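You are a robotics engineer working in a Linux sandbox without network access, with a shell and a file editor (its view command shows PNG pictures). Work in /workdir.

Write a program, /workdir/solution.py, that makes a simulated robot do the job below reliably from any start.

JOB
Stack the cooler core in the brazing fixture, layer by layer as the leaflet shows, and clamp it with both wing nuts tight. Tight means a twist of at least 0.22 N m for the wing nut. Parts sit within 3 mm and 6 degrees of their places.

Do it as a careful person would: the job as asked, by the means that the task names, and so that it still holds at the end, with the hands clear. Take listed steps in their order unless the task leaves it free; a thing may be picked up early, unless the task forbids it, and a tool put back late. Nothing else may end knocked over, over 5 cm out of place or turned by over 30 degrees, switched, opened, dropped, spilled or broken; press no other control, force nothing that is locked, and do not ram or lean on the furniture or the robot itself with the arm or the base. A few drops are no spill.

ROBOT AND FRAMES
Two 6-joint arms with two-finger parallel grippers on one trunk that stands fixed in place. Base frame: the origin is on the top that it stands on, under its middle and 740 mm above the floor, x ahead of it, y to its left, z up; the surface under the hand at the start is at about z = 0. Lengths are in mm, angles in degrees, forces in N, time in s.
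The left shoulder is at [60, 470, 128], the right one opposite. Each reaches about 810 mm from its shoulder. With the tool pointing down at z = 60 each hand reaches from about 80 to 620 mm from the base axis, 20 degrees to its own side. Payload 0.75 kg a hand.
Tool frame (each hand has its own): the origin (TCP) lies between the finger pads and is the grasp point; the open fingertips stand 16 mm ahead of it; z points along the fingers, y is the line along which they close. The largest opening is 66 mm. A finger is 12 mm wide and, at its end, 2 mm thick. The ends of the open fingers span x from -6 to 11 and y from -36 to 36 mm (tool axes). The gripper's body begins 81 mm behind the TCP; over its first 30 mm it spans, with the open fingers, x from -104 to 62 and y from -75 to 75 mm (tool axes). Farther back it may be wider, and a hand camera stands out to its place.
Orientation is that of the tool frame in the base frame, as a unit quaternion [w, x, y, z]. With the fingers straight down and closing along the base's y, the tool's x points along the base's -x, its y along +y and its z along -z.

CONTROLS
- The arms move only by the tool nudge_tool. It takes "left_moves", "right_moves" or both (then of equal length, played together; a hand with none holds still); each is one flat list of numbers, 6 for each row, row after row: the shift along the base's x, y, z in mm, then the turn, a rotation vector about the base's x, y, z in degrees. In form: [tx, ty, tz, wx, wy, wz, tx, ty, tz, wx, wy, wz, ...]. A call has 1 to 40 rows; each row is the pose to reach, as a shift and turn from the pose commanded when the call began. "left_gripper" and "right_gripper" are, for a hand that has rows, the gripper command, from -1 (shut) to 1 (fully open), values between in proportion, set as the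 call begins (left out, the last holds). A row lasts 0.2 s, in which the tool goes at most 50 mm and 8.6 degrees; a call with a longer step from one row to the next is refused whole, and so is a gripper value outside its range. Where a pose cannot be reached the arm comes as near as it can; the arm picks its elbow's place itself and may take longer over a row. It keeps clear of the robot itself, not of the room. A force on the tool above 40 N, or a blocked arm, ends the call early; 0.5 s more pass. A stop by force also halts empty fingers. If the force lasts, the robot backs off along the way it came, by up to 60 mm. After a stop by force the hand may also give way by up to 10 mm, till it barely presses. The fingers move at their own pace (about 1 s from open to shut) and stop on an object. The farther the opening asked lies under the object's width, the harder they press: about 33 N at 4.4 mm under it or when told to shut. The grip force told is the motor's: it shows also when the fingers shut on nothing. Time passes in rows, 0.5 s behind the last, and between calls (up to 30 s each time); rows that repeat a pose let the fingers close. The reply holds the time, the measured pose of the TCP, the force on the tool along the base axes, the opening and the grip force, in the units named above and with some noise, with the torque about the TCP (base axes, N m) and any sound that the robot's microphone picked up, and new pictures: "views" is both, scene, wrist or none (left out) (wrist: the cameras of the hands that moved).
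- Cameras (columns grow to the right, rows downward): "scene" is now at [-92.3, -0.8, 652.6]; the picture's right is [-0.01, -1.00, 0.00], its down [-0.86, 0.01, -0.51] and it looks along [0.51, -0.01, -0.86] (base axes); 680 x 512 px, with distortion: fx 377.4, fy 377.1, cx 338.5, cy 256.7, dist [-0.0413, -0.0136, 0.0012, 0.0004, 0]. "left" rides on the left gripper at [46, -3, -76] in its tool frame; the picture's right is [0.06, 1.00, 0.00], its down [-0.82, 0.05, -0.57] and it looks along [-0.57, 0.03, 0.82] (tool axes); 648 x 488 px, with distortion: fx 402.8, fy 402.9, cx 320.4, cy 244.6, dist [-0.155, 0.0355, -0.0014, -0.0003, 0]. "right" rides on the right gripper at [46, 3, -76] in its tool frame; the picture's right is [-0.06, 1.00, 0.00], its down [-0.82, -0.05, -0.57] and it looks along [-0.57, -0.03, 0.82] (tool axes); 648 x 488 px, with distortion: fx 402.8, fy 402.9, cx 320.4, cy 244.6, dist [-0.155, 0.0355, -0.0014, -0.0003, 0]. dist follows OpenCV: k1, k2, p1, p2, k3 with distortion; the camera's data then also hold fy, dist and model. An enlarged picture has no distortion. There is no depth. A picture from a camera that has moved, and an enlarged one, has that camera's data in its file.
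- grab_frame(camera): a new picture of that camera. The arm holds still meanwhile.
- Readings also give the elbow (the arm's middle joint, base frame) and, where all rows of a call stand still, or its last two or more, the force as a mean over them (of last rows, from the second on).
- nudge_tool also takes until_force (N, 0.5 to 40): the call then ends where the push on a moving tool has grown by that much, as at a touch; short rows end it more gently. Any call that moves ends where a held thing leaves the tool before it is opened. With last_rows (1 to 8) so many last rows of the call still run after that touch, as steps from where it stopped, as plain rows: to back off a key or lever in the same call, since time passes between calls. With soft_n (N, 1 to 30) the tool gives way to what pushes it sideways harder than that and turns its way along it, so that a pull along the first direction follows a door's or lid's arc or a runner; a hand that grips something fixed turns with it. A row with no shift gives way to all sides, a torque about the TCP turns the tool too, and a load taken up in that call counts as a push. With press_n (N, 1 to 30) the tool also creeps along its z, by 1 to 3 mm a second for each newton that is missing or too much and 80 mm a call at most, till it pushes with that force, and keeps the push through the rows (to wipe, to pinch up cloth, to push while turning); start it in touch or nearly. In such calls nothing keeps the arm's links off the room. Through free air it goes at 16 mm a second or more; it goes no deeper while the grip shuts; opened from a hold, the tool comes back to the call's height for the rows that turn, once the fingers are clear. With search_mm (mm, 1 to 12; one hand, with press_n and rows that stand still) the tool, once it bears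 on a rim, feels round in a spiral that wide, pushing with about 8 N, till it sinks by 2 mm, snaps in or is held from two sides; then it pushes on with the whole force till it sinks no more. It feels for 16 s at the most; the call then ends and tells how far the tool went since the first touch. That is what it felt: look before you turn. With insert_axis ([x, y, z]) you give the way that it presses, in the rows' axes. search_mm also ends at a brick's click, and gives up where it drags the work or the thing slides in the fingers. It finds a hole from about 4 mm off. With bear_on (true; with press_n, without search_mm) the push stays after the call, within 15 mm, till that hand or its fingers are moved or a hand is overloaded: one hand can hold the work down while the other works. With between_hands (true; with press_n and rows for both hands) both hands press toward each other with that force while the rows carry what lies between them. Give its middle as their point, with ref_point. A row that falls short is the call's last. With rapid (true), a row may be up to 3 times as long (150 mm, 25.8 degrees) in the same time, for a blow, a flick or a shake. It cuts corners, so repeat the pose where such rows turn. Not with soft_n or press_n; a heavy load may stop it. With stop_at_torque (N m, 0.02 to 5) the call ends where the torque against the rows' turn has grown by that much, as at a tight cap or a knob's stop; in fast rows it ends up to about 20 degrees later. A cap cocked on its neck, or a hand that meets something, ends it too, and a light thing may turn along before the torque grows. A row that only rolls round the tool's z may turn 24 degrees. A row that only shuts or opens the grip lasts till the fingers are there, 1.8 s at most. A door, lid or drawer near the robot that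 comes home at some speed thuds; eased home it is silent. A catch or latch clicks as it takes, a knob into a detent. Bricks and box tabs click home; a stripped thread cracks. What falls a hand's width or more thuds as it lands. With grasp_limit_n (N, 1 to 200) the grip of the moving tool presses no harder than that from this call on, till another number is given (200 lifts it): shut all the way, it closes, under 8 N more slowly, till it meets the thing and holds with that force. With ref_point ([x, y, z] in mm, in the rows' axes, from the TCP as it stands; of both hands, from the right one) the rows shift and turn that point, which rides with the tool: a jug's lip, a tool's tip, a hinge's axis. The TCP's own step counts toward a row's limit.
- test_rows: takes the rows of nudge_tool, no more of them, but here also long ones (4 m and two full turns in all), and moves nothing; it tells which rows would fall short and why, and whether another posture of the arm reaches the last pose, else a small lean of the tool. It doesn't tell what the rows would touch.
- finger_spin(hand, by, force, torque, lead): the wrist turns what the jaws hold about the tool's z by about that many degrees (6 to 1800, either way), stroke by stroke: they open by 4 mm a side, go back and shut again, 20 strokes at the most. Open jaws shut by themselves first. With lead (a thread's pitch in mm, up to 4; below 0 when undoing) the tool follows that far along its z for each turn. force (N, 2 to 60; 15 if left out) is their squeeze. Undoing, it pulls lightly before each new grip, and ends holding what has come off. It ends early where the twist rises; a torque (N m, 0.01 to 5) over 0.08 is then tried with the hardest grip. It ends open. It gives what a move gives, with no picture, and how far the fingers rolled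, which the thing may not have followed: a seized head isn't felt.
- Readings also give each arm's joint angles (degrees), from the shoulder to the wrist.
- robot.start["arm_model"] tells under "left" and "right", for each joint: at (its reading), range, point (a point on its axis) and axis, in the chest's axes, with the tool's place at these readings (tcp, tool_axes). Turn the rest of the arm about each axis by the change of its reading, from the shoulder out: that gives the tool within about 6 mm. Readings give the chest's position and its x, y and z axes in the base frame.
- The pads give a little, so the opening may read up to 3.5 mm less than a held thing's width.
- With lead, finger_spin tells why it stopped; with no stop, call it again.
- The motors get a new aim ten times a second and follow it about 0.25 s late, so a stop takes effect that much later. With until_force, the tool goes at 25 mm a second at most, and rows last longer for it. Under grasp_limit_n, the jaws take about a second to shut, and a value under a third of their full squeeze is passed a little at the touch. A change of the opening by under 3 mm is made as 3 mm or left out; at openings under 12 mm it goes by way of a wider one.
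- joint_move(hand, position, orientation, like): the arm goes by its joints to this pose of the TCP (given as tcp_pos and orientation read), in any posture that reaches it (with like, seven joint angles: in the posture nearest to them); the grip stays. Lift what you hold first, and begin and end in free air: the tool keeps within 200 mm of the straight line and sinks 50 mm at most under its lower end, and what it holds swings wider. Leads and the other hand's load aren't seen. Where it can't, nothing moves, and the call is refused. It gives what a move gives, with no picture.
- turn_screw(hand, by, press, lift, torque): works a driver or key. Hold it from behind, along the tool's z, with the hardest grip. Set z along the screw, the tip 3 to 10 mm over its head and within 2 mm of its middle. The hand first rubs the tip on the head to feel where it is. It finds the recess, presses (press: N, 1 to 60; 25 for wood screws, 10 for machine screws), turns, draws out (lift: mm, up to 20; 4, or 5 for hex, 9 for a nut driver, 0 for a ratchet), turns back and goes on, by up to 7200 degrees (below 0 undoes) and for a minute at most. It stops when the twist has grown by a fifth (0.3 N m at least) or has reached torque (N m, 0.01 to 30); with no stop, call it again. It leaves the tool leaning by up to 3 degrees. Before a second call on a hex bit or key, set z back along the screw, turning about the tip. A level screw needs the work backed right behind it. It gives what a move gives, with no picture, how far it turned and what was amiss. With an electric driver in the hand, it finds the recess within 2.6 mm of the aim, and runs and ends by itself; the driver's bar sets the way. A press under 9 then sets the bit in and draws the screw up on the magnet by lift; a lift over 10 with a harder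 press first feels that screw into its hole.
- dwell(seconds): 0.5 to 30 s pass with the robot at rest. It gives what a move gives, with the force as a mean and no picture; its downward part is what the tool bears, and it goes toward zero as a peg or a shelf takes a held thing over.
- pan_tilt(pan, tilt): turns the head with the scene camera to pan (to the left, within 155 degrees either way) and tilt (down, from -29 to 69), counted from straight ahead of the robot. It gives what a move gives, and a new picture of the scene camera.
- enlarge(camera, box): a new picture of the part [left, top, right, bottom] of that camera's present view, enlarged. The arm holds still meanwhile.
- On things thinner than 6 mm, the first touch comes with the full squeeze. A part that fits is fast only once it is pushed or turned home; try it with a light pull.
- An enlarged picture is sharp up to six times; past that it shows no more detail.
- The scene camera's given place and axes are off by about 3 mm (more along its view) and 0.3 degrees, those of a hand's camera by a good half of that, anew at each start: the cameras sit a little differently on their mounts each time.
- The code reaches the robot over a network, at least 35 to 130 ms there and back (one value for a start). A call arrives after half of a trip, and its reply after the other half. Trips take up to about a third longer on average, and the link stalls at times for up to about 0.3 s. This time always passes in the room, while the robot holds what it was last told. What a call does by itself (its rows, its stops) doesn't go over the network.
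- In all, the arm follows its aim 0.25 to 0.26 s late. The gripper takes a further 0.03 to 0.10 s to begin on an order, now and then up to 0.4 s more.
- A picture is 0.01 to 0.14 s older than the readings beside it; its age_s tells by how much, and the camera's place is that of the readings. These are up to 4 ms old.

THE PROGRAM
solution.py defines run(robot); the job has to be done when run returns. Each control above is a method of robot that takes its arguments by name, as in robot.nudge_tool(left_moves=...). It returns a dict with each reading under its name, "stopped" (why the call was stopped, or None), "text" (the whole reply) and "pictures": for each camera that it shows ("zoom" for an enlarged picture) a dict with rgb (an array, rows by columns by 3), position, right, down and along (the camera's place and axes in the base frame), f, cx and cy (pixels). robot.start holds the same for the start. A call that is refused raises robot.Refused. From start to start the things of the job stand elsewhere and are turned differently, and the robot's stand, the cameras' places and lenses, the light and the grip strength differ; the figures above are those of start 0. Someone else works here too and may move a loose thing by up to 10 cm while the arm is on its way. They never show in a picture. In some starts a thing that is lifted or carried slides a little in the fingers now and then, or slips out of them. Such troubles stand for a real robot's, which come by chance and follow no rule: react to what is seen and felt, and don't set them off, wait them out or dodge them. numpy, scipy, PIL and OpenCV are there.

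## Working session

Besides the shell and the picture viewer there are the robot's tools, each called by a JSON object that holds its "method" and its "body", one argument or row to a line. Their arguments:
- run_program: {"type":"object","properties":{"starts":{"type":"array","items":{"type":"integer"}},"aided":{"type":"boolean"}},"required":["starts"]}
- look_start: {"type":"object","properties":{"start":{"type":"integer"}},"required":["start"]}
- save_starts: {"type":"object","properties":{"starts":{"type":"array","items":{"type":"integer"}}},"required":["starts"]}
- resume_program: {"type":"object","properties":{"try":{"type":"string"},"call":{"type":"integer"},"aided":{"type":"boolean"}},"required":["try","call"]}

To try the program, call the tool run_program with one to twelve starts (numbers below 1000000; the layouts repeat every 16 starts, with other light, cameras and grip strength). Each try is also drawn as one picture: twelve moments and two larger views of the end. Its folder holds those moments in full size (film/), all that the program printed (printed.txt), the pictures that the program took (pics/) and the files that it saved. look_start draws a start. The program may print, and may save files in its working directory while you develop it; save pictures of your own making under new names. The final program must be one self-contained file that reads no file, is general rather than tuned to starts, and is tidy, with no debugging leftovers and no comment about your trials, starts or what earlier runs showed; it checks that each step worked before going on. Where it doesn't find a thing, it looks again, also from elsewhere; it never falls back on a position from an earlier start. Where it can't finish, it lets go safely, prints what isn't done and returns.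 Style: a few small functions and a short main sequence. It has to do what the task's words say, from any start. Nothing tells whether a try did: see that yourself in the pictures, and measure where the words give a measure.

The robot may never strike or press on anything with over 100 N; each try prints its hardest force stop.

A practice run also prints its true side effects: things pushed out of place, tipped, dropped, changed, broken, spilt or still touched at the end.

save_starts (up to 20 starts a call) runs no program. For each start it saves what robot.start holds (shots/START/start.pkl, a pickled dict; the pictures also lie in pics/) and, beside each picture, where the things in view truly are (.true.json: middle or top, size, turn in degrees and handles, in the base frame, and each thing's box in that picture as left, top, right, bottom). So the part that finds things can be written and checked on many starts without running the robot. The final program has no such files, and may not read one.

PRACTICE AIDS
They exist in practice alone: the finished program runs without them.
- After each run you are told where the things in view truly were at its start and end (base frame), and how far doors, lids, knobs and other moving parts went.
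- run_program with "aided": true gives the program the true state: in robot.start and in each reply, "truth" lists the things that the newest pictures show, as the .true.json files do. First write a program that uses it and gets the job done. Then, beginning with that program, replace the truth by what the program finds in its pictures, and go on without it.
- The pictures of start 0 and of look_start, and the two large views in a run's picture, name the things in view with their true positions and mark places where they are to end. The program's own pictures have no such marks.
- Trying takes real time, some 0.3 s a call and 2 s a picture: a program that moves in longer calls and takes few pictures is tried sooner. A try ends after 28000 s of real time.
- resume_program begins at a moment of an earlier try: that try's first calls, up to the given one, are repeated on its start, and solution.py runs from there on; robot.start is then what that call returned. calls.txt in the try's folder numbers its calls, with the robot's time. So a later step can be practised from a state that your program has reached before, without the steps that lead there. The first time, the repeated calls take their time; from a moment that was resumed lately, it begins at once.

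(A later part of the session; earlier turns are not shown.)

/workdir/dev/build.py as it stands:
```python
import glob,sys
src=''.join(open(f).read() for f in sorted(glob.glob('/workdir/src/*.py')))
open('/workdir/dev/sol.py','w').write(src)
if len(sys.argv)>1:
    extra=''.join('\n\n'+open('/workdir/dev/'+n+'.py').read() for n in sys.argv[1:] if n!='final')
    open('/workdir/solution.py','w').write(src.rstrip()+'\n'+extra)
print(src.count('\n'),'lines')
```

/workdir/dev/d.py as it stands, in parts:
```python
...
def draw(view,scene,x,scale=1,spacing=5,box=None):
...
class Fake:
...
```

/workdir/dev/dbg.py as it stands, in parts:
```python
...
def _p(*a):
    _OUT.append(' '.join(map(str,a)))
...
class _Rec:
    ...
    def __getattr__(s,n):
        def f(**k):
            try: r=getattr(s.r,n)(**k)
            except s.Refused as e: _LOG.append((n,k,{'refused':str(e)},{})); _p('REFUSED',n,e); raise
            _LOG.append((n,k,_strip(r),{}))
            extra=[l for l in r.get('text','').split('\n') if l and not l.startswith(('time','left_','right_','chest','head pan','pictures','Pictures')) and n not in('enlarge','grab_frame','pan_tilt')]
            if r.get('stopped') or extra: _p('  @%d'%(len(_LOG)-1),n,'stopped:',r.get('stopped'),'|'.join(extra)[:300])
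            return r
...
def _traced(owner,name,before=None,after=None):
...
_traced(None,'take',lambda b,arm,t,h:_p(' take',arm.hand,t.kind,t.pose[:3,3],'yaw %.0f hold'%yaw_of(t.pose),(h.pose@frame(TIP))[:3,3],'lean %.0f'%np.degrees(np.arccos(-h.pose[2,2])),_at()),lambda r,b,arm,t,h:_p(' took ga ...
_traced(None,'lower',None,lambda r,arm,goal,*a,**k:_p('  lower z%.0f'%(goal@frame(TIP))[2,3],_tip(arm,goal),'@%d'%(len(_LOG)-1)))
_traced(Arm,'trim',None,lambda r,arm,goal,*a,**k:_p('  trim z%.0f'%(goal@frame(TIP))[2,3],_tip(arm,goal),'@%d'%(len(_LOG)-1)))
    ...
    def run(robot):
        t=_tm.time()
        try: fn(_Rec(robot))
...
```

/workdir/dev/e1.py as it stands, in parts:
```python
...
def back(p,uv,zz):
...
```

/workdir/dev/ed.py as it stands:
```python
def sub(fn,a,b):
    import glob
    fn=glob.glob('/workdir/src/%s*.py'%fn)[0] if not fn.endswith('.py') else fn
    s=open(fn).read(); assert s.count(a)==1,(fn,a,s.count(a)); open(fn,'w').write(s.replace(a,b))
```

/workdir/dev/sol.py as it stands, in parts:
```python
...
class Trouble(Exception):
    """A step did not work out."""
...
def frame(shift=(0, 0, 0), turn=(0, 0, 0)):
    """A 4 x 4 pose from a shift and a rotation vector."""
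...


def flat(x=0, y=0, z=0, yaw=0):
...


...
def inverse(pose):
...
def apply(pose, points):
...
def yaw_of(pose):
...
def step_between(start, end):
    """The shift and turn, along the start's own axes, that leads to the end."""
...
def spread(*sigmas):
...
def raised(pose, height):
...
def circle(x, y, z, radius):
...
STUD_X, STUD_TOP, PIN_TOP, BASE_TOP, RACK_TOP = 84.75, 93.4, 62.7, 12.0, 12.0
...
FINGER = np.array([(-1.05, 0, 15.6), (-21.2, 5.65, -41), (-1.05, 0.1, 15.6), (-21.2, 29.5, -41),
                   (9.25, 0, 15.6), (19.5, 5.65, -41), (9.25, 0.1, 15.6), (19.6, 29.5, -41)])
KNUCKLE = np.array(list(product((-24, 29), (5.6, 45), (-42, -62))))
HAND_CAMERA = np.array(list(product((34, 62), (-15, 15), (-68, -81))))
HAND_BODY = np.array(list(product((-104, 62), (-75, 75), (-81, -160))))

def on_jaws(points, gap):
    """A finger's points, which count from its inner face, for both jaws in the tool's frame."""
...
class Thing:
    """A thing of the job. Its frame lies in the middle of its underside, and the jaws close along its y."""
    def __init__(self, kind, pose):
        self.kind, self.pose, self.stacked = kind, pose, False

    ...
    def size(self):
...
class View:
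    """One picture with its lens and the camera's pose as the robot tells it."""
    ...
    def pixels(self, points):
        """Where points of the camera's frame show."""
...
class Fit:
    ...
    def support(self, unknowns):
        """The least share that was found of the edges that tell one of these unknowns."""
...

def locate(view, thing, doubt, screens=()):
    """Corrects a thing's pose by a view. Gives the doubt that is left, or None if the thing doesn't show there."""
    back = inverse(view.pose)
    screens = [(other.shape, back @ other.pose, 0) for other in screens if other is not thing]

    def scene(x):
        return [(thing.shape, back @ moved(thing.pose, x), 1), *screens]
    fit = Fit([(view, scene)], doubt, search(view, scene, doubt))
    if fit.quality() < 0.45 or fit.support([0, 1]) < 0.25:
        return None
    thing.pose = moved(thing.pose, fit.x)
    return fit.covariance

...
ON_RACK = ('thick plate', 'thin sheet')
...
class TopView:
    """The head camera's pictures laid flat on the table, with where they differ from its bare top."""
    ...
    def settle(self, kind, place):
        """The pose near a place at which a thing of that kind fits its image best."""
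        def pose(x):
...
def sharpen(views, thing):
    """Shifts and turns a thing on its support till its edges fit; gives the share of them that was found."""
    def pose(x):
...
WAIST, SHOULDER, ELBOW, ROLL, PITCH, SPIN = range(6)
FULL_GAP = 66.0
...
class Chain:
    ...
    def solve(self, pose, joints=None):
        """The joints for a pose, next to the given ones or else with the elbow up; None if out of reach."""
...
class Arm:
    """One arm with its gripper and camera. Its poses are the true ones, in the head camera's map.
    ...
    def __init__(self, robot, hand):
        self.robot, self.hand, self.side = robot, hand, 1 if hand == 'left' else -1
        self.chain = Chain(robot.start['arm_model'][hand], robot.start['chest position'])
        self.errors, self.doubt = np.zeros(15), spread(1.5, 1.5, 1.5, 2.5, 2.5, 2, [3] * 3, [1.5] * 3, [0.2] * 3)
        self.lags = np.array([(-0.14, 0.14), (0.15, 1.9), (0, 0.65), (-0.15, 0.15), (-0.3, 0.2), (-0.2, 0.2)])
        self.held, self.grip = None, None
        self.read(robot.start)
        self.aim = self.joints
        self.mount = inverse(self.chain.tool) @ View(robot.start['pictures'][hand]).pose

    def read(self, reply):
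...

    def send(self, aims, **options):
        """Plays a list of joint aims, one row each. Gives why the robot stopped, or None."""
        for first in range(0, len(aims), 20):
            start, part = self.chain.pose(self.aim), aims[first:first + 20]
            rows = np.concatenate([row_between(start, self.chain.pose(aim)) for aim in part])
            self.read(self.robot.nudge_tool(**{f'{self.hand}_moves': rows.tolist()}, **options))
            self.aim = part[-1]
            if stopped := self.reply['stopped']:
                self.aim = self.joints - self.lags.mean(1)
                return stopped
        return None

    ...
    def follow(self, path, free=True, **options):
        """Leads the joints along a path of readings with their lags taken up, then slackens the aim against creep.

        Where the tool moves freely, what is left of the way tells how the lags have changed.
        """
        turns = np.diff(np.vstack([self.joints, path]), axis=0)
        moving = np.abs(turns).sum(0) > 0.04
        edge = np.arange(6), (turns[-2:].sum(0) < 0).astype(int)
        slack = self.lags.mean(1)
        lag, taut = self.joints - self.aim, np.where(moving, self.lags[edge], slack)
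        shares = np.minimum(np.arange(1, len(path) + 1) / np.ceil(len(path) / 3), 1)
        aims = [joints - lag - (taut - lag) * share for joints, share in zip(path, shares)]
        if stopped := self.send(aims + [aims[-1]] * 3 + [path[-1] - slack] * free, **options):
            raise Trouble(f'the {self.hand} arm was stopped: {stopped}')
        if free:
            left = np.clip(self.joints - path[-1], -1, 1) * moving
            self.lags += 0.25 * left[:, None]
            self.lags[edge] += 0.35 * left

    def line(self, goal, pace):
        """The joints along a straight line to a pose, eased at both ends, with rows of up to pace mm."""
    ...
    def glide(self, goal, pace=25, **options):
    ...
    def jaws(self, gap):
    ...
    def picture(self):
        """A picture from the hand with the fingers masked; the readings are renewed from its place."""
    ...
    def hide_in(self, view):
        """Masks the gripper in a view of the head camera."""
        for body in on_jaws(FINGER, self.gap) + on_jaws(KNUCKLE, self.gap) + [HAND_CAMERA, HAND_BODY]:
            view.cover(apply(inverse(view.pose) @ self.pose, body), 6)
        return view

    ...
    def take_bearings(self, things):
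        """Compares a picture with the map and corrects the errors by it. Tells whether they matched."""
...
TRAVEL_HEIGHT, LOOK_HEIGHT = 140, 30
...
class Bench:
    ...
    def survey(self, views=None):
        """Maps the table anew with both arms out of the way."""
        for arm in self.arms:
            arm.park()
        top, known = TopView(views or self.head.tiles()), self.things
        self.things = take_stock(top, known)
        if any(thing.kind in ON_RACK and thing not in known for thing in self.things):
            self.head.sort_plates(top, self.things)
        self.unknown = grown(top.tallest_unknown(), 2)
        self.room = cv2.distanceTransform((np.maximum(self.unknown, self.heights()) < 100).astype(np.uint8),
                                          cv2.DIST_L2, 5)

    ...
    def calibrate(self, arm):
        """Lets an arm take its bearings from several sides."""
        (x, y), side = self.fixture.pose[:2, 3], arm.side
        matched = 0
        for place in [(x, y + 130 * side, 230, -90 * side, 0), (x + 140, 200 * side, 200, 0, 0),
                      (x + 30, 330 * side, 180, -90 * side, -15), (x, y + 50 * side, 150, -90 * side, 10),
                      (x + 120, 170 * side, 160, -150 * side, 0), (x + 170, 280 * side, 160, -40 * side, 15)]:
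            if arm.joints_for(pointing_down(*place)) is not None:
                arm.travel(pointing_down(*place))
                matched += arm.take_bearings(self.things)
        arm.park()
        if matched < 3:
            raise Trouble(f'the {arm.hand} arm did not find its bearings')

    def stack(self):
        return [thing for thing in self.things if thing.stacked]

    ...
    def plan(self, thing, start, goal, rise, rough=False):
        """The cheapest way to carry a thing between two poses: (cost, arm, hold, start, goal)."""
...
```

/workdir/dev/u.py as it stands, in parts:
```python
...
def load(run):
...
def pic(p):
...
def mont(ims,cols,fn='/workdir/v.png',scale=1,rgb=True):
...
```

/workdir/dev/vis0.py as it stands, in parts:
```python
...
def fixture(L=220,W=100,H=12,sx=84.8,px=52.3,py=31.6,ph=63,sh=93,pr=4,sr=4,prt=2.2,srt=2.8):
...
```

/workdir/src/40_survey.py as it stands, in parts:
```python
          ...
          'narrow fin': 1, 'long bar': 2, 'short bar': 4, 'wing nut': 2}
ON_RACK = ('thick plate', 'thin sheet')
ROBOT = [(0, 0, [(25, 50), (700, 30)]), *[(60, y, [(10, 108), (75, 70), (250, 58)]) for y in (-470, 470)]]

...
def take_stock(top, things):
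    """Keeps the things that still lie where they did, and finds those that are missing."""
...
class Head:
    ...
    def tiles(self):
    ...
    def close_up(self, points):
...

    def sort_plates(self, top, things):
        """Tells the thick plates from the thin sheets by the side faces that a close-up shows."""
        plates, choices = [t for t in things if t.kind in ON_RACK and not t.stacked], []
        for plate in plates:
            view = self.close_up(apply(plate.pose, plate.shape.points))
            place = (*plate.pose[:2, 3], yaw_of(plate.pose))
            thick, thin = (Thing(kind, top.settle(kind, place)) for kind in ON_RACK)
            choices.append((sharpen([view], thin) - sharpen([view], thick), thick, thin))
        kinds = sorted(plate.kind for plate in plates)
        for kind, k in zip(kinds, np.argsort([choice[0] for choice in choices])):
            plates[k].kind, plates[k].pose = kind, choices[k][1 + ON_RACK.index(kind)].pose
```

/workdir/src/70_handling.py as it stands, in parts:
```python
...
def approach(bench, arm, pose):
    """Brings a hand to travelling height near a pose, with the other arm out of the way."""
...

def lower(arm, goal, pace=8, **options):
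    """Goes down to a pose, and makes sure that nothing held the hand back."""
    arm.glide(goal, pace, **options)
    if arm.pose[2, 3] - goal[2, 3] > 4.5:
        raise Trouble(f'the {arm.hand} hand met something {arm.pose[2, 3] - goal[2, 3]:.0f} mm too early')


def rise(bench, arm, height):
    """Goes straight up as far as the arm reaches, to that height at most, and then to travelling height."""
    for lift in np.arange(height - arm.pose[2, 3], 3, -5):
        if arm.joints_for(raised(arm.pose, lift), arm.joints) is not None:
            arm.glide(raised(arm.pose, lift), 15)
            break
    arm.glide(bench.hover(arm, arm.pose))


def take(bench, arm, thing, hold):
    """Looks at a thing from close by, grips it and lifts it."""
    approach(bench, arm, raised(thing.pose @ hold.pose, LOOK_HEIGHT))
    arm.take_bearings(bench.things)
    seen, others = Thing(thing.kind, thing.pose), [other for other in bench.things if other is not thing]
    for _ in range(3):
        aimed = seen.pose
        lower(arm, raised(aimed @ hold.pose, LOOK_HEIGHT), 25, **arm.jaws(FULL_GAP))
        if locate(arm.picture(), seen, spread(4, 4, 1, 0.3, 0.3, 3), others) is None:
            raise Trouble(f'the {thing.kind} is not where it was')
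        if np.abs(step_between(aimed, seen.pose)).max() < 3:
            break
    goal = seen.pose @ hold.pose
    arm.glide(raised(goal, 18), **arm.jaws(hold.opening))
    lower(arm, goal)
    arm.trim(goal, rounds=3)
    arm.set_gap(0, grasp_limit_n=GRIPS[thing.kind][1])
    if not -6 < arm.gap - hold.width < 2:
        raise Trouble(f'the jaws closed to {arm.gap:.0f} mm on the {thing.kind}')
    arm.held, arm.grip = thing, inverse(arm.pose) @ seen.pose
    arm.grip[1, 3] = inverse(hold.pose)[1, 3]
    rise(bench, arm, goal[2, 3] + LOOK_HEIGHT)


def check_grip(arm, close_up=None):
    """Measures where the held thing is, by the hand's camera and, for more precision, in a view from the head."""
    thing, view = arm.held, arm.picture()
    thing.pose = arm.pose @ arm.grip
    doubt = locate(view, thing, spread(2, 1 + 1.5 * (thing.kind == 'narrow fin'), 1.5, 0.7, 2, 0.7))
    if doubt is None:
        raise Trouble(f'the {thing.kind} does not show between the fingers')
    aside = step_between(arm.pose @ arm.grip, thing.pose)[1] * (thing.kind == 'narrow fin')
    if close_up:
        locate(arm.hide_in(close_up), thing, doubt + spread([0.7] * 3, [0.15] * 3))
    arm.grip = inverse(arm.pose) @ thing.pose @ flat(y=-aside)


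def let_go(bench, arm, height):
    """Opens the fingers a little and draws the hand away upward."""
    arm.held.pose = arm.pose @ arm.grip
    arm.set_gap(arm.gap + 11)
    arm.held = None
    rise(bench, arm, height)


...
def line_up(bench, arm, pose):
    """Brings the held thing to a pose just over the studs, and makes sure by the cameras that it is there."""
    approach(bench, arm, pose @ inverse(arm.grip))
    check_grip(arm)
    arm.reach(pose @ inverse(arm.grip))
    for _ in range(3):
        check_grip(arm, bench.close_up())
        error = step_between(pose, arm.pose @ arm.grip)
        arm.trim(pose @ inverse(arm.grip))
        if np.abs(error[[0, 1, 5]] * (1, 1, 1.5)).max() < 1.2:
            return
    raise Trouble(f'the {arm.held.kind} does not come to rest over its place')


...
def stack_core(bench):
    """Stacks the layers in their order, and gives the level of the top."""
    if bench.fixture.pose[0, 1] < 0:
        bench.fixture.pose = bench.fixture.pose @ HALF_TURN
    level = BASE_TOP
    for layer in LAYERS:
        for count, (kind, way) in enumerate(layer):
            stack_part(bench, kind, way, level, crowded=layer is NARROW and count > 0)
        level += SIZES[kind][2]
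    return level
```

```bash
cd /workdir/runs; sed -i "s/if l and not l.startswith(('time',/if l and 'joints allow' not in l and not l.startswith(('time',/" ../dev/dbg.py; for s in 0 7; do grep -v 'joints allow' 011_start$s/trace.txt | sed -n '/^==/,/^Traceback/p'; done; cd ../dev; cat > m.py <<'E'
import sys,glob
from u import *
d=sorted(glob.glob('/workdir/runs/%s*'%sys.argv[1]))[0]
ims=[]
for a in sys.argv[2:]:
    if a[0]=='p':
        f=glob.glob(d+'/pics/%03d_*.png'%int(a[1:]))[0]; im=cv2.imread(f); ims.append(cv2.resize(np.clip(255*(im/255)**.7,0,255).astype(np.uint8),(648,488)))
    else: ims.append(cv2.imread(d+'/fit%03d.jpg'%int(a)))
mont(ims,min(len(ims),2 if len(ims)<5 else 3),rgb=False,scale=1 if len(ims)<5 else .75)
E
```

```text
== thick plate @54 t118
 take right thick plate [ 247.7 -163.8   12. ] yaw 90 hold [0.  0.  0.4] lean 5 @54 t118
  fit 15 @57 take_bearings q 0.96/598 s 0.92 x [0.1 0.  0.1 0.  0.  0. ]
  lower z42 [-1.3 -0.6  0.9  0.   0.1  0.3] @58
  fit 16 @59 take/hand thick plate q 1.00/126 s 0.99 x [ 0.7  0.1 -1.2  0.  -0.   0.1]
  lower z11 [-0.2  0.7 -1.  -0.   0.1  0.2] @61
  trim z11 [ 0.3  0.1 -0.7 -0.2  0.   0. ] @64
 took gap 53.5 force 22.0 @67 t143
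  fit 17 @71 check_grip/hand thick plate q 0.99/144 s 0.99 x [-0.1 -0.   0.4  0.  -0.6  0.2]
  trim z98 [ 0.6  0.9  1.7 -0.1 -0.4  0. ] @77
  fit 18 @79 check_grip/hand thick plate q 1.00/143 s 0.98 x [ 0.2 -0.   0.  -0.   0.1 -0. ]
  fit 19 @79 check_grip/head thick plate q 1.00/62 s 0.99 x [ 0.4  1.5  0.9 -0.3  0.3 -0.1]
  trim z97 [-0.2 -0.6 -1.  -0.2 -0.  -0.3] @84
  fit 20 @86 check_grip/hand thick plate q 1.00/143 s 0.99 x [-0.4 -1.5 -0.8  0.1 -0.2  0.1]
  fit 21 @86 check_grip/head thick plate q 1.00/57 s 0.99 x [ 0.3  1.4  0.9 -0.2  0.2 -0.1]
  trim z97 [ 0.   0.3 -0.4 -0.1 -0.3  0.1] @87
  lower z13 [-0.2 -0.   1.7  0.  -0.1  0.2] @89
  trim z13 [-0.2 -0.1 -0.3  0.1 -0.1 -0.1] @90
  lower z13 [-0.3 -0.1 -0.1 -0.1 -0.  -0.1] @91
  fit 22 @95 stack_part/head thick plate q 0.92/184 s 0.89 x [-0.7  0.2 -0.2 -1.3  0.  -0.3]
== short bar @95 t192
 take right short bar [ 128.7 -174.9    0. ] yaw 143 hold [0. 0. 2.] lean 0 @95 t192
  fit 23 @99 take_bearings q 0.72/92 s 0.74 x [ 0.2  0.1  0.1 -0.   0.   0. ]
  lower z32 [-0.3  2.   3.7  1.  -0.1 -0. ] @100
  fit 24 @101 take/hand short bar q 0.70/86 s 0.71 x [ 0.1  0.1 -0.1  0.   0.  -0.3]
  lower z2 [ 1.1  0.9  1.2  0.2 -0.2 -0.1] @103
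  trim z2 [ 0.1  1.   0.2 -0.3  0.4 -0.3] @106
 took gap 53.1 force 17.3 @109 t226
  fit 25 @113 check_grip/hand short bar q 0.96/83 s 0.69 x [ 0.2 -0.  -0.4 -0.1 -1.3  0.2]
  trim z101 [ 0.1  0.2  0.6 -0.2  0.2  0. ] @118
  fit 26 @120 check_grip/hand short bar q 0.89/81 s 0.00 x [ 0.1  0.  -0.2 -0.  -0.2  0. ]
Traceback (most recent call last):
== thick plate @54 t114
 take right thick plate [ 435.8 -128.2   12. ] yaw 96 hold [0.  0.  0.4] lean 5 @54 t114
  fit 15 @57 take_bearings q 0.91/626 s 0.89 x [-0.1  0.   0.1  0.1 -0.1  0. ]
  lower z42 [ 0.4 -0.3 -0.6 -0.1  0.  -0.1] @58
  fit 16 @59 take/hand thick plate q 1.00/131 s 0.99 x [ 0.6  0.  -0.8  0.  -0.   0.1]
  lower z12 [-0.1  0.7 -0.   0.1  0.1  0. ] @61
  trim z12 [ 0.4  0.2 -0.2 -0.1 -0.   0.1] @63
 took gap 53.5 force 25.6 @66 t138
  fit 17 @70 check_grip/hand thick plate q 0.98/145 s 0.98 x [-0.4 -0.2 -0.2 -0.  -0.6 -0. ]
  trim z99 [-0.  -0.   1.   0.1  0.1  0.1] @76
  fit 18 @78 check_grip/hand thick plate q 0.99/145 s 0.99 x [ 0.4  0.1 -0.   0.1  0.2  0.1]
  fit 19 @78 check_grip/head thick plate q 1.00/96 s 0.99 x [ 0.1  0.1  0.   0.   0.2 -0.1]
  trim z99 [-0.4  0.1  0.9  0.8  0.1  0.1] @83
  lower z15 [-0.6  0.3  1.4  0.2 -0.1 -0.1] @85
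  trim z15 [ 0.2 -0.2  0.5  0.1 -0.3  0.1] @87
  lower z13 [-0.3  0.3  2.5  0.1 -0.   0.1] @88
  fit 20 @92 stack_part/head thick plate q 0.98/185 s 0.98 x [ 0.1  0.3 -0.3 -0.4 -0.1 -0.2]
== short bar @92 t186
 take right short bar [ 283.4 -289.3    0. ] yaw 142 hold [0. 0. 2.] lean 0 @92 t186
  fit 21 @96 take_bearings q 0.49/317 s 0.54 x [ 0.3  0.3  0.2 -0.   0.  -0. ]
Traceback (most recent call last):
```

```bash
cd /workdir/dev; python3 m.py 011_start0 17 19 22 24 25 26; cp ../v.png ../v2.png; python3 m.py 011_start7 21 20
```

```text
(no output)
```

View /workdir/v2.png

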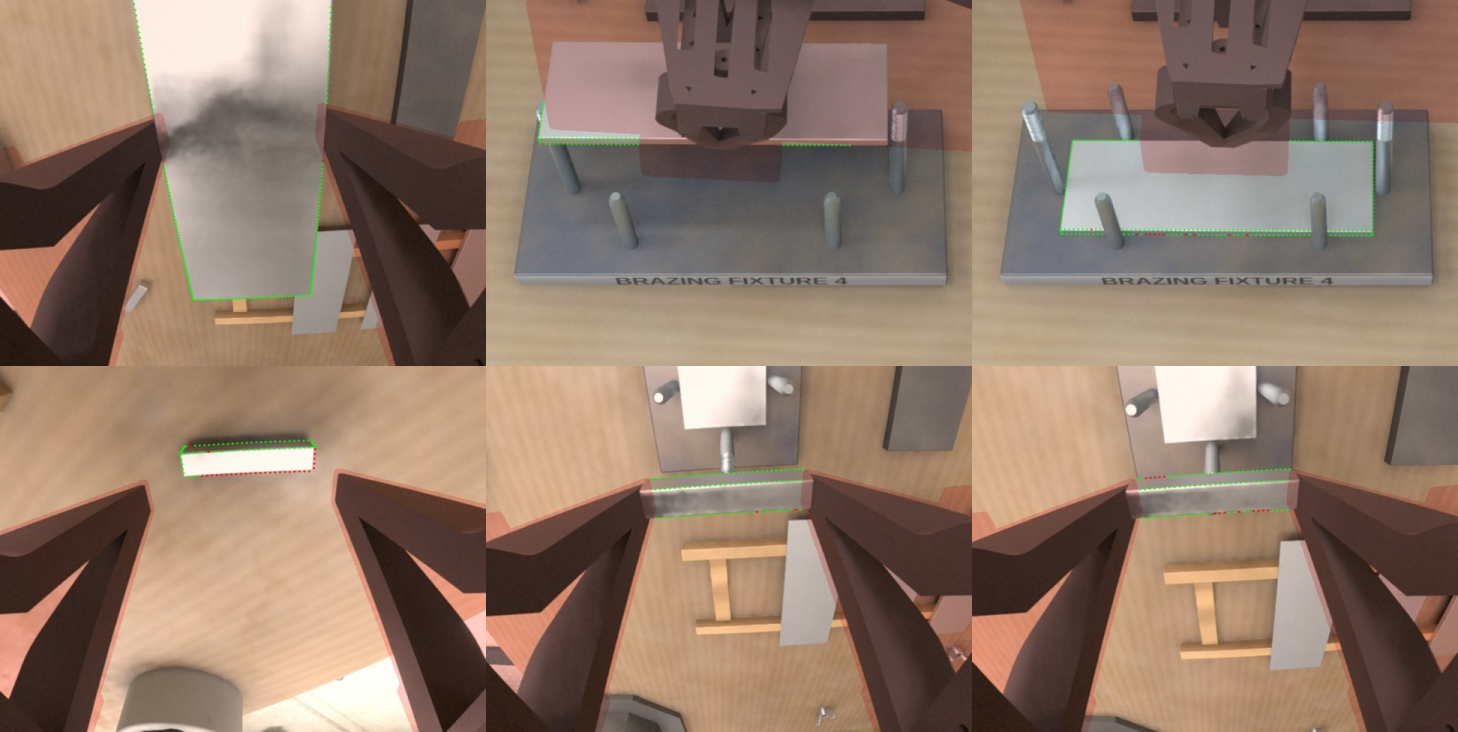

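View /workdir/v.png

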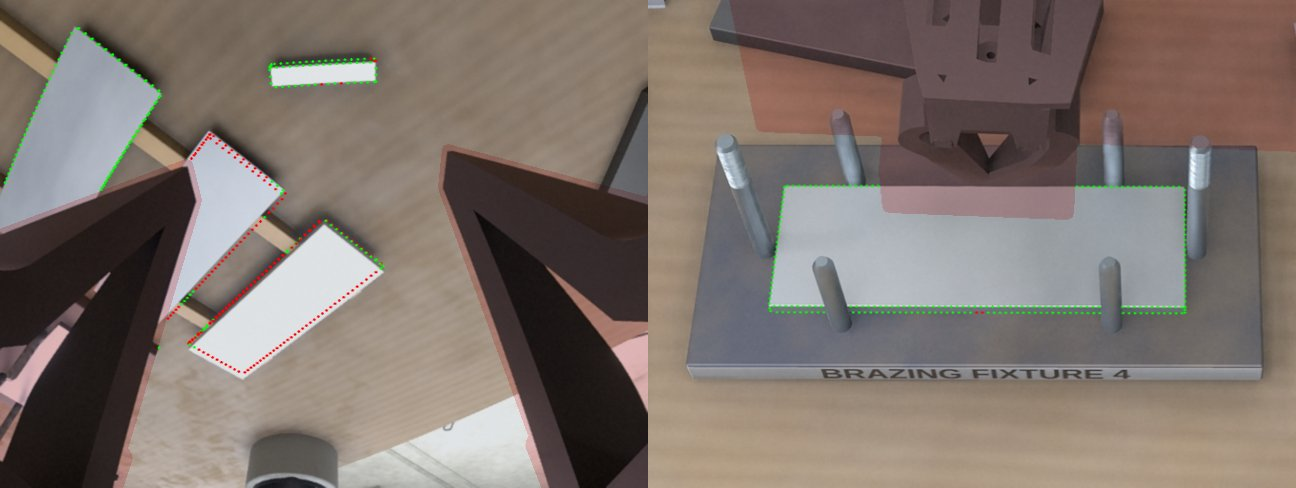

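```bash
cd /workdir/dev; cat > e9.py <<'E'
from d import *
import zlib
def state(run,tag):
    f=sorted(glob.glob('/workdir/runs/%s*/state_%s*.z'%(run,tag)),key=lambda f:int(f.split('_')[-1][:-2]))[0]
    return pickle.loads(zlib.decompress(open(f,'rb').read()))
if __name__=='__main__':
  ims=[]
  for run in('011_start7','011_start0'):
    L=load(run); D=state(run,'thick')
    Z=[View(pic(r['pictures']['zoom'])) for n,k,r,_ in L if n=='enlarge'][:10]
    for v in Z: v.pose=D['corr']@v.pose
    top=TopView(Z[:6])
    for v in Z[6:]:
        t=min([t for t in D['things'] if t['kind'] in ON_RACK],key=lambda t:np.linalg.norm(v.pixels(apply(inverse(v.pose),t['pose'][:3,3]))-(340,256)))
        place=(*t['pose'][:2,3],yaw_of(t['pose'])); out=[]
        for k in ON_RACK:
            u=Thing(k,top.settle(k,place)); out.append(sharpen([v],u))
            if run[-1]=='7': ims.append(draw(v,lambda x:[(u.shape,inverse(v.pose)@u.pose,1)],np.zeros(1),spacing=9)[130:380])
        print(run,np.round(place),t['kind'],out)
  mont(ims,2)
E
python3 e9.py
```

```text
011_start7 [ 436. -128.   96.] thick plate [np.float32(0.9649962), np.float32(0.82080287)]
011_start7 [ 184. -158.   97.] thin sheet [np.float32(0.74775237), np.float32(0.852535)]
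011_start7 [ 265. -146.   97.] thick plate [np.float32(0.83147025), np.float32(0.78438663)]
011_start7 [ 351. -138.   96.] thin sheet [np.float32(0.829146), np.float32(0.7868217)]
011_start0 [ 248. -164.   90.] thick plate [np.float32(0.8741629), np.float32(0.71326166)]
011_start0 [ 503. -164.   90.] thick plate [np.float32(0.8998734), np.float32(0.76720953)]
011_start0 [ 333. -164.   90.] thin sheet [np.float32(0.7725136), np.float32(0.7735849)]
011_start0 [ 418. -164.   90.] thin sheet [np.float32(0.7883011), np.float32(0.7871486)]
```

View /workdir/v.png

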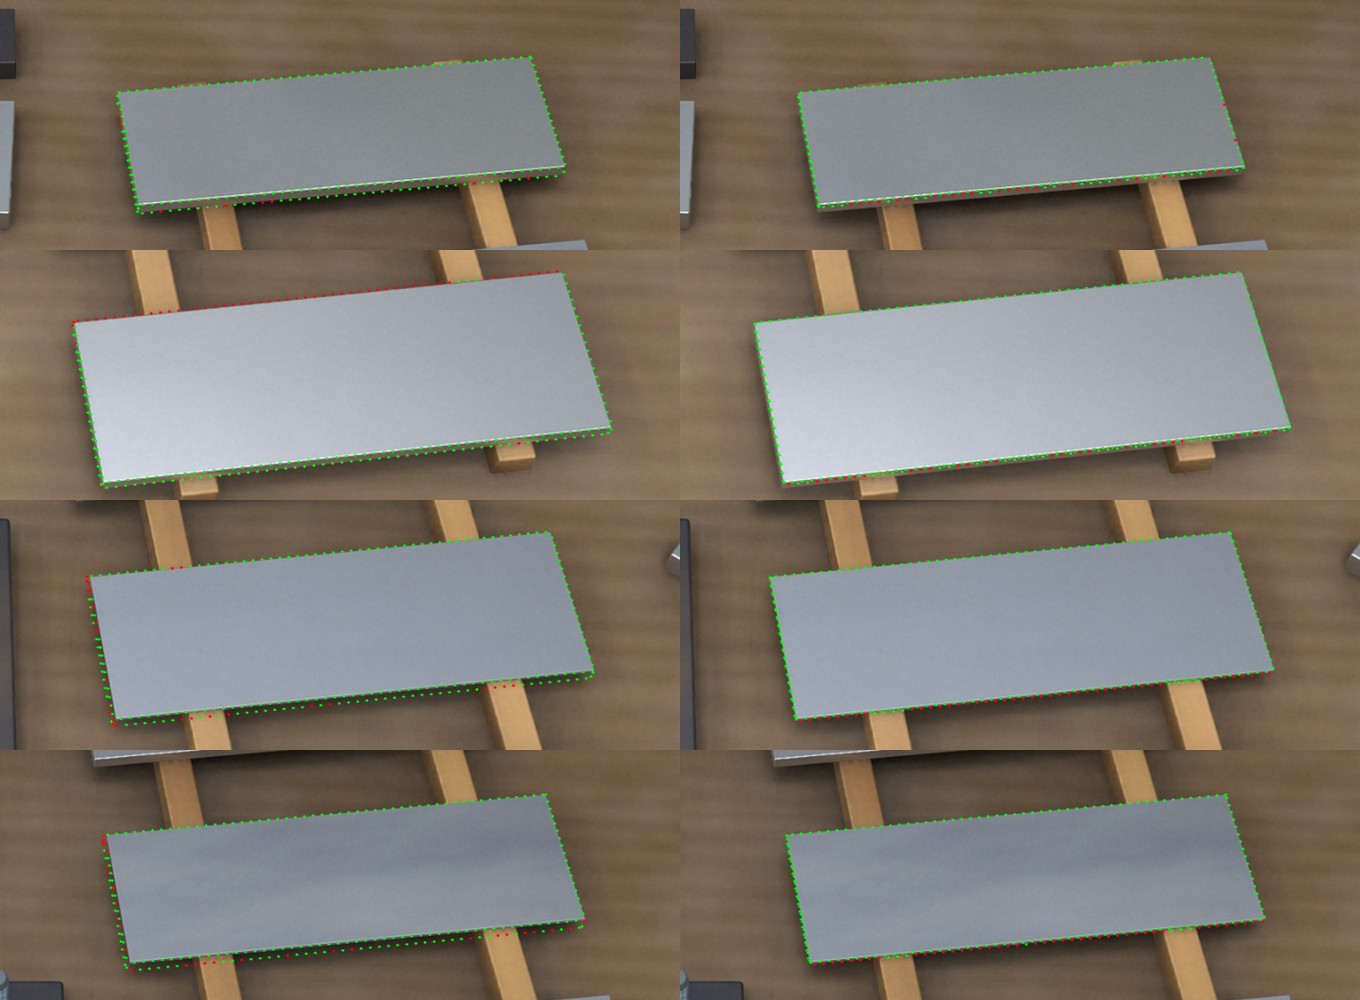

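```bash
cd /workdir/dev; cat > e10.py <<'E'
from d import *
def samples(run):
    L=load(run); out=[]
    for hand in('left','right'):
        a=Arm(Fake(L),hand); cmd=a.chain.pose(a.joints); prev=a.joints
        for i,(n,k,r,_) in enumerate(L):
            if 'refused' in r or hand+'_tcp_pos' not in r: continue
            if n=='joint_move' and k['hand']==hand: cmd=frame(k['position']); cmd[:3,:3]=Rotation.from_quat(np.roll(k['orientation'],-1)).as_matrix(); a.read(r); prev=a.joints; continue
            if hand+'_moves' not in k: continue
            R=np.array(k[hand+'_moves']).reshape(-1,6); P=[]
            for row in R: c=frame(turn=row[3:])@cmd; c[:3,3]=cmd[:3,3]+row[:3]; P.append(c)
            cmd=P[-1]; a.read(r)
            if len(R)>=7 and np.allclose(R[-2],R[-5]) and not np.allclose(R[-1],R[-2]) and not r['stopped']:
                aim=a.chain.solve(P[-2],a.joints); b=a.chain.solve(P[max(0,len(P)-9)],a.joints)
                if aim is not None and b is not None:
                    p=a.chain.pose(a.joints); w=p[:3,3]-200*p[:3,2]; s=a.chain.pivots[SHOULDER]; u=(w-s)[:2]; u/=np.linalg.norm(u)
                    out.append(dict(hand=hand,i=i,lag=a.joints-aim,dir=aim-b,q=a.joints,rw=(w-s)[:2]@u,re=(np.array(r[hand+'_elbow'])-s)[:2]@u,rt=(p[:3,3]-s)[:2]@u,gap=r[hand+'_finger_gap'],gf=r[hand+'_grasp_force']))
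            prev=a.joints
    return out
if __name__=='__main__':
  M=np.full((900,1500,3),255,np.uint8); cols=[(200,0,0),(0,120,255),(0,160,0),(160,0,160),(0,0,0),(0,200,200),(120,120,0),(90,90,255)]
  for c,run in enumerate(sys.argv[1:]):
    S=samples(run)
    for s in S:
        for p,(j,x) in enumerate([(0,s['rw']/600),(1,(s['rw']+.6*s['re'])/800),(2,(s['rw']-s['re'])/320),(3,s['rw']/600),(4,.5+(s['rt']-s['rw'])/200),(5,s['rw']/600)]):
            if abs(s['dir'][j])<.3: continue
            X=int(p%3*500+10+x*450); Y=int(p//3*450+330-s['lag'][j]*100)
            if s['dir'][j]>0: cv2.circle(M,(X,Y),3,cols[c],-1 if s['hand']=='left' else 1)
            else: cv2.drawMarker(M,(X,Y),cols[c],cv2.MARKER_CROSS if s['hand']=='left' else cv2.MARKER_TILTED_CROSS,7)
  for p in range(6):
    for v in(-1,0,1,2,3): cv2.line(M,(p%3*500,p//3*450+330-v*100),(p%3*500+480,p//3*450+330-v*100),(200,200,200) if v else (0,0,0))
  cv2.imwrite('/workdir/v.png',M)
E
python3 e10.py 011_start0 011_start7 010_start3 010_start4
```

```text
(no output)
```

View /workdir/v.png

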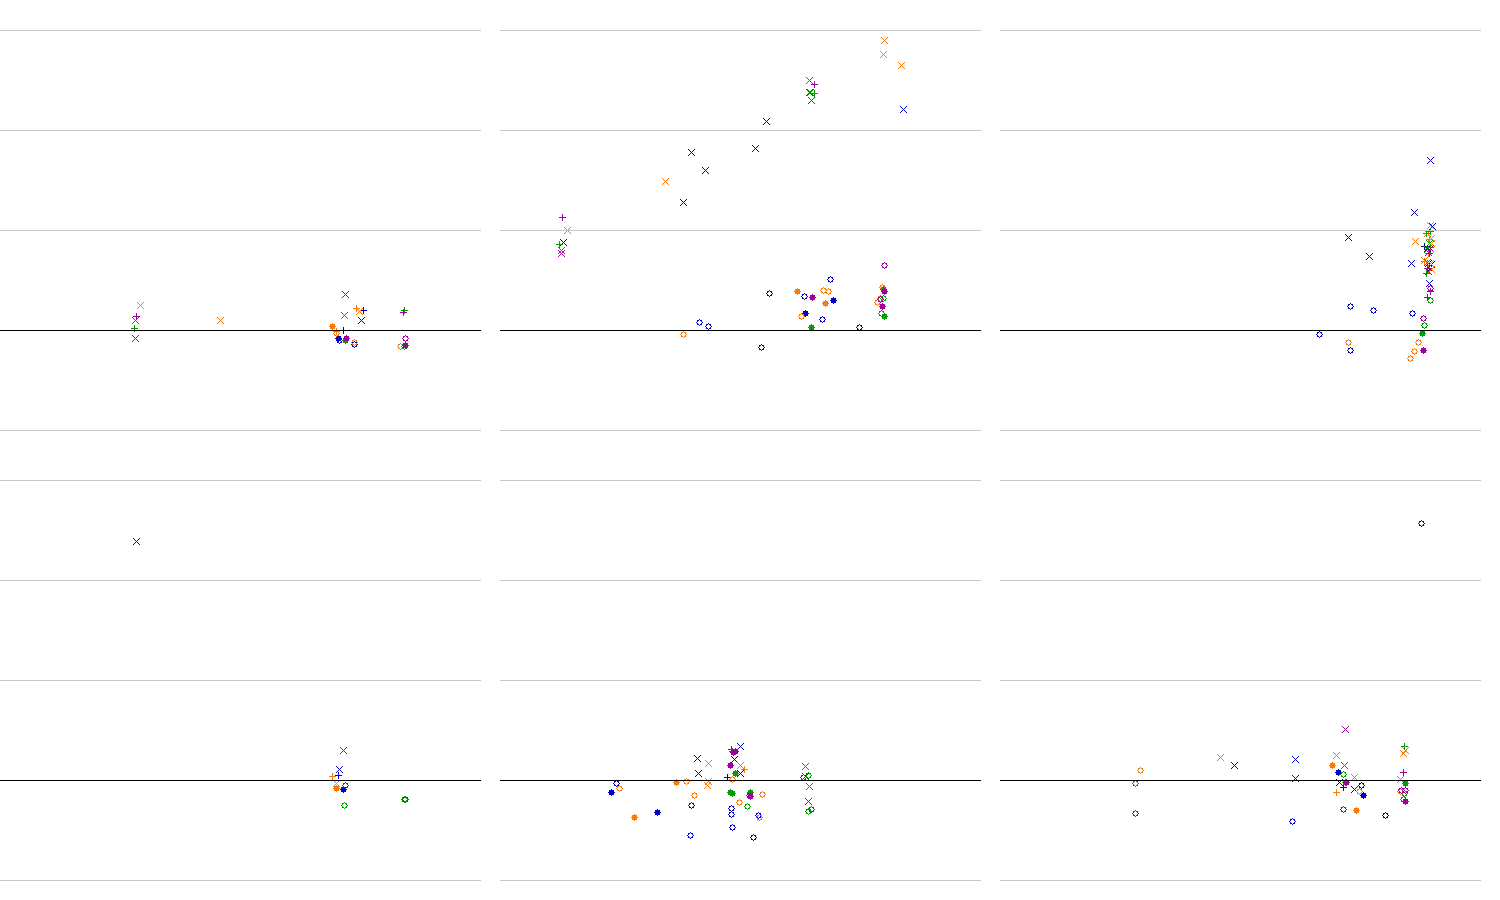

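```bash
cd /workdir/dev; cat > e11.py <<'E'
from e9 import *
ims=[]
for run,calls in(('011_start0',(78,95,119)),('011_start7',(77,))):
    L=load(run); D=state(run,'end'); a=Arm(Fake(L),'right'); a.errors=D['arms'][1]['errors']
    for c in calls:
        r=L[c][2]; a.read(L[c-1][2]); v=View(pic(r['pictures']['zoom'])); v.pose=D['corr']@v.pose
        im=np.clip(255*(v.image/255)**.55,0,255).astype(np.uint8).copy()
        KN=np.array([(x,y,z) for x in(-22,24) for y in(5.6,30) for z in(-42,-62)])
        for b,col in [(q,(255,0,0)) for q in on_jaws(FINGER,a.gap)]+[(q,(0,255,0)) for q in on_jaws(KN,a.gap)]+[(np.array(list(product((-28,28),(-68,68),(-66,-130)))),(0,0,255)),(np.array(list(product((-104,62),(-25,25),(-81,-130)))),(255,255,0))]:
            P=v.pixels(apply(inverse(v.pose)@a.pose,b)); cv2.polylines(im,[cv2.convexHull(P.round().astype(np.int32))],True,col,1)
        ims.append(im)
mont(ims,2)
E
python3 e11.py
```

```text
(no output)
```

View /workdir/v.png

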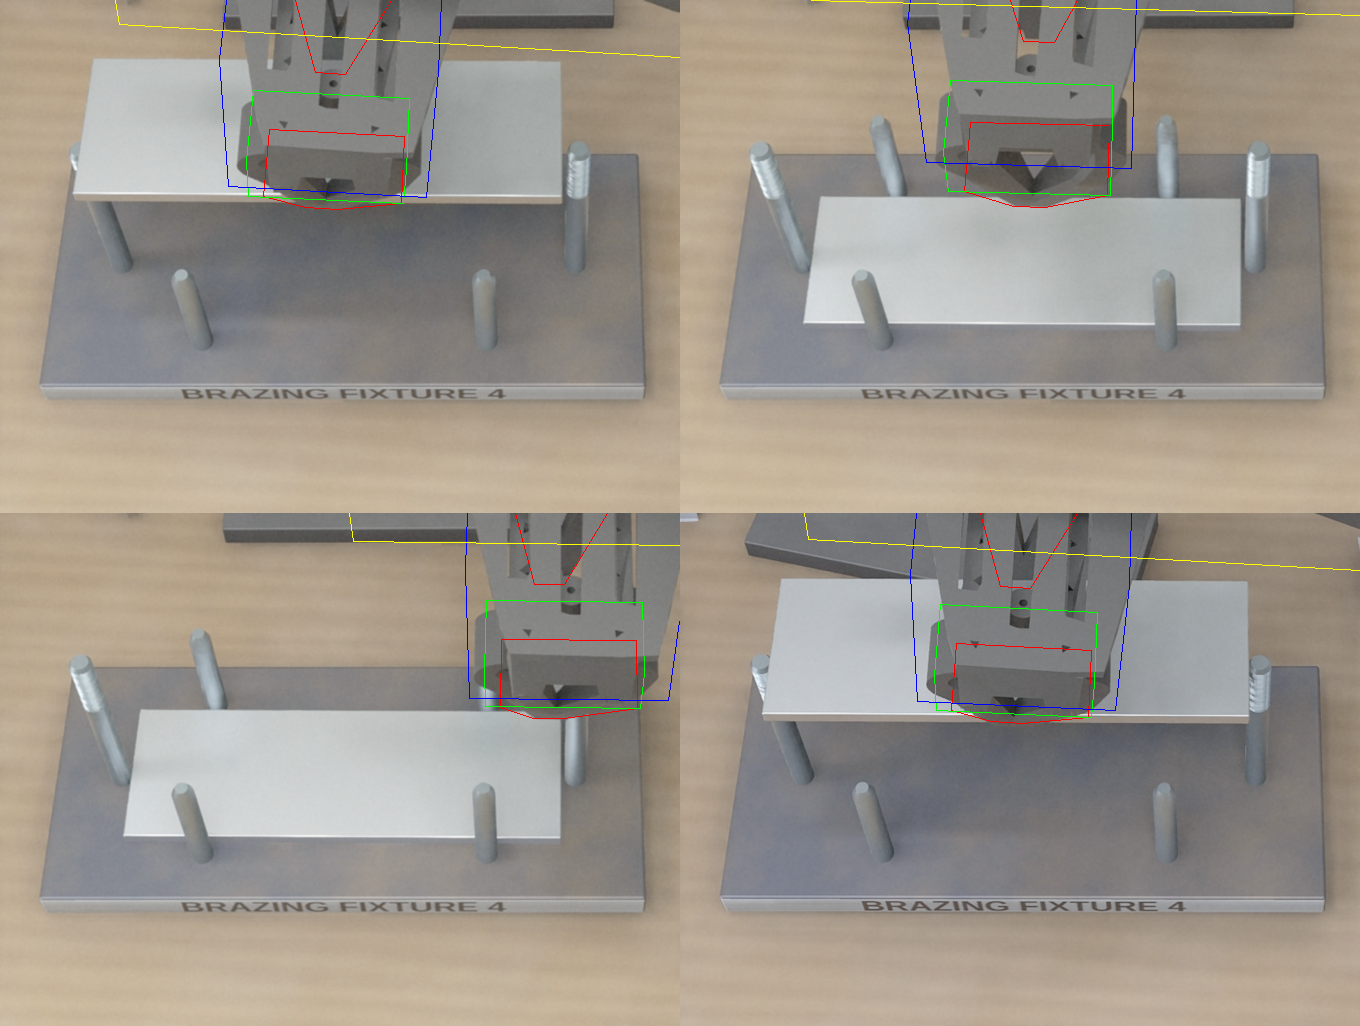

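```bash
cd /workdir/dev; python3 - <<'E'
from ed import sub
sub('20',"HAND_BODY = ","HAND_RAIL = np.array(list(product((-29, 29), (-70, 70), (-66, -130))))\nHAND_BODY = ")
sub('50',"on_jaws(FINGER, self.gap) + on_jaws(KNUCKLE, self.gap) + [HAND_CAMERA, HAND_BODY]","[*on_jaws(FINGER, self.gap), HAND_RAIL, HAND_BODY * (1, 0.35, 1)]")
sub('50',"[(-0.14, 0.14), (0.15, 1.9), (0, 0.65), (-0.15, 0.15), (-0.3, 0.2), (-0.2, 0.2)]","[(-0.12, 0.18), (-0.05, 0.55), (0, 0.75), (-0.12, 0.2), (-0.2, 0.15), (-0.15, 0.2)]")
sub('50','''    def send(self, aims''','''    def lags_at(self, joints):
        """How far each joint rests behind its aim after a turn up and down; at the shoulder it grows with the load."""
        load = np.sin(np.radians(joints[SHOULDER] + np.array([11.3, joints[ELBOW]]))) @ (0.61, 0.375)
        return self.lags + np.outer(np.arange(6) == SHOULDER, (0.45, 2.6)) * load

    def send(self, aims''')
sub('50',"self.aim = self.joints - self.lags.mean(1)","self.aim = self.joints - self.lags_at(self.joints).mean(1)")
sub('50','''        slack = self.lags.mean(1)
        lag, taut = self.joints - self.aim, np.where(moving, self.lags[edge], slack)
''','''        slack = self.lags_at(path[-1]).mean(1)
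        lag, taut = self.joints - self.aim, np.where(moving, self.lags_at(path[-1])[edge], slack)
''')
sub('30',"def locate(view, thing, doubt, screens=()):","def locate(view, thing, doubt, screens=(), must_tell=(0, 1)):")
sub('30',"fit.support([0, 1])","fit.support(must_tell)")
s=open('/workdir/src/40_survey.py').read(); a=s.index('\n    def sort_plates'); open('/workdir/src/40_survey.py','w').write(s[:a])
sub('60','''        top, known = TopView(views or self.head.tiles()), self.things
        self.things = take_stock(top, known)
        if any(thing.kind in ON_RACK and thing not in known for thing in self.things):
            self.head.sort_plates(top, self.things)
''','''        top = TopView(views or self.head.tiles())
        self.things = take_stock(top, self.things)
''')
sub('60',"arm.take_bearings(self.things)","arm.take_bearings(self.landmarks())")
sub('60','''    def stack(self):''','''    def landmarks(self):
        return [thing for thing in self.things if thing.sure]

    def stack(self):''')
sub('20',"self.kind, self.pose, self.stacked = kind, pose, False","self.kind, self.pose = kind, pose\n        self.sure, self.stacked = kind not in ON_RACK, False")
sub('40',"ON_RACK = ('thick plate', 'thin sheet')\n","")
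sub('20',"WING = ","ON_RACK = ('thick plate', 'thin sheet')\nWING = ")
s=open('/workdir/src/70_handling.py').read()
a=s.index('def lower('); b=s.index('def rise(')
s=s[:a]+'''def lower(arm, goal, pace=8, **options):
    """Goes down to a pose, and makes sure that nothing holds the hand back."""
    for limit in (12, 3.5):
        arm.glide(goal, pace, **options)
        short = arm.pose[2, 3] - goal[2, 3]
        if short > limit:
            raise Trouble(f'the {arm.hand} hand met something {short:.0f} mm too early')
        if short < 3.5:
            return


'''+s[b:]
a=s.index('def take('); b=s.index('    goal = seen.pose @ hold.pose')
s=s[:a]+'''def look_at(bench, arm, thing, hold):
    """Brings the open hand close over a thing, and gives the thing as the hand's camera sees it."""
    approach(bench, arm, raised(thing.pose @ hold.pose, LOOK_HEIGHT))
    arm.take_bearings(bench.landmarks())
    seen, others = Thing(thing.kind, thing.pose), [other for other in bench.things if other is not thing]
    for _ in range(3):
        aimed = seen.pose
        lower(arm, raised(aimed @ hold.pose, LOOK_HEIGHT), 25, **arm.jaws(FULL_GAP))
        if locate(arm.picture(), seen, spread(4, 4, 1 if thing.sure else 3, 0.3, 0.3, 3), others) is None:
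            raise Trouble(f'the {thing.kind} is not where it was')
        if np.abs(step_between(aimed, seen.pose)[[0, 1, 5]]).max() < 4:
            break
    return seen


def sort_plates(bench):
    """Tells the thick plates from the thin sheets by how high their tops lie on the rack."""
    plates, tops = [thing for thing in bench.things if not thing.sure], []
    for plate in plates:
        _, arm, hold, plate.pose, _ = bench.plan(plate, plate.pose, plate.pose, LOOK_HEIGHT)
        if arm is None:
            raise Trouble('no arm reaches one of the plates')
        seen = look_at(bench, arm, plate, hold)
        tops.append(seen.pose[2, 3] + seen.size[2])
        plate.pose = flat(*seen.pose[:2, 3], RACK_TOP, yaw_of(seen.pose))
        rise(bench, arm, 0)
    for kind, k in zip(sorted(plate.kind for plate in plates), np.argsort(tops)[::-1]):
        plates[k].kind, plates[k].sure = kind, True


def take(bench, arm, thing, hold):
    """Grips a thing and lifts it."""
    seen = look_at(bench, arm, thing, hold)
'''+s[b:]
a=s.index('def check_grip('); b=s.index('def let_go(')
s=s[:a]+'''def check_grip(arm):
    """Measures by the hand's camera how the held thing sits in the fingers. Gives the view and the doubt left."""
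    thing, view = arm.held, arm.picture()
    thing.pose = arm.pose @ arm.grip
    doubt = locate(view, thing, spread(2, 1 + 1.5 * (thing.kind == 'narrow fin'), 1.5, 0.7, 2, 0.7), must_tell=[0])
    if doubt is None:
        raise Trouble(f'the {thing.kind} does not show between the fingers')
    arm.grip = inverse(arm.pose) @ thing.pose
    return view, doubt


def check_aim(bench, arm):
    """Measures the held thing against the fixture: a long one from the head, a short one from the hand."""
    view, doubt = check_grip(arm)
    thing, error = arm.held, spread([0.8] * 3, [0.15] * 3)
    aside = arm.grip[1, 3] * thing.pose[:3, 1] @ arm.pose[:3, 1] * (thing.kind == 'narrow fin') if False else 0
    if thing.size[0] > 100:
        locate(arm.hide_in(bench.close_up()), thing, doubt + error)
    else:
        seen = Thing('fixture', bench.fixture.pose)
        locate(view, seen, error, [thing, *bench.stack()])
        thing.pose = bench.fixture.pose @ inverse(seen.pose) @ thing.pose
    if thing.kind == 'narrow fin':
        thing.pose = frame(-arm.grip[1, 3] * arm.pose[:3, 1]) @ thing.pose
    arm.grip = inverse(arm.pose) @ thing.pose


'''.replace("    aside = arm.grip[1, 3] * thing.pose[:3, 1] @ arm.pose[:3, 1] * (thing.kind == 'narrow fin') if False else 0\n","")+s[b:]
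s=s.replace("check_grip(arm, bench.close_up())","check_aim(bench, arm)").replace("    level = BASE_TOP\n","    sort_plates(bench)\n    level = BASE_TOP\n")
open('/workdir/src/70_handling.py','w').write(s)
sub('/workdir/dev/dbg.py',"_traced(None,'lower'","_traced(None,'look_at',None,lambda r,b,arm,t,h:_p('  top %.1f'%(r.pose[2,3]+r.size[2])))\n_traced(None,'lower'")
E
python3 build.py dbg x3
```

```text
1263 lines
```

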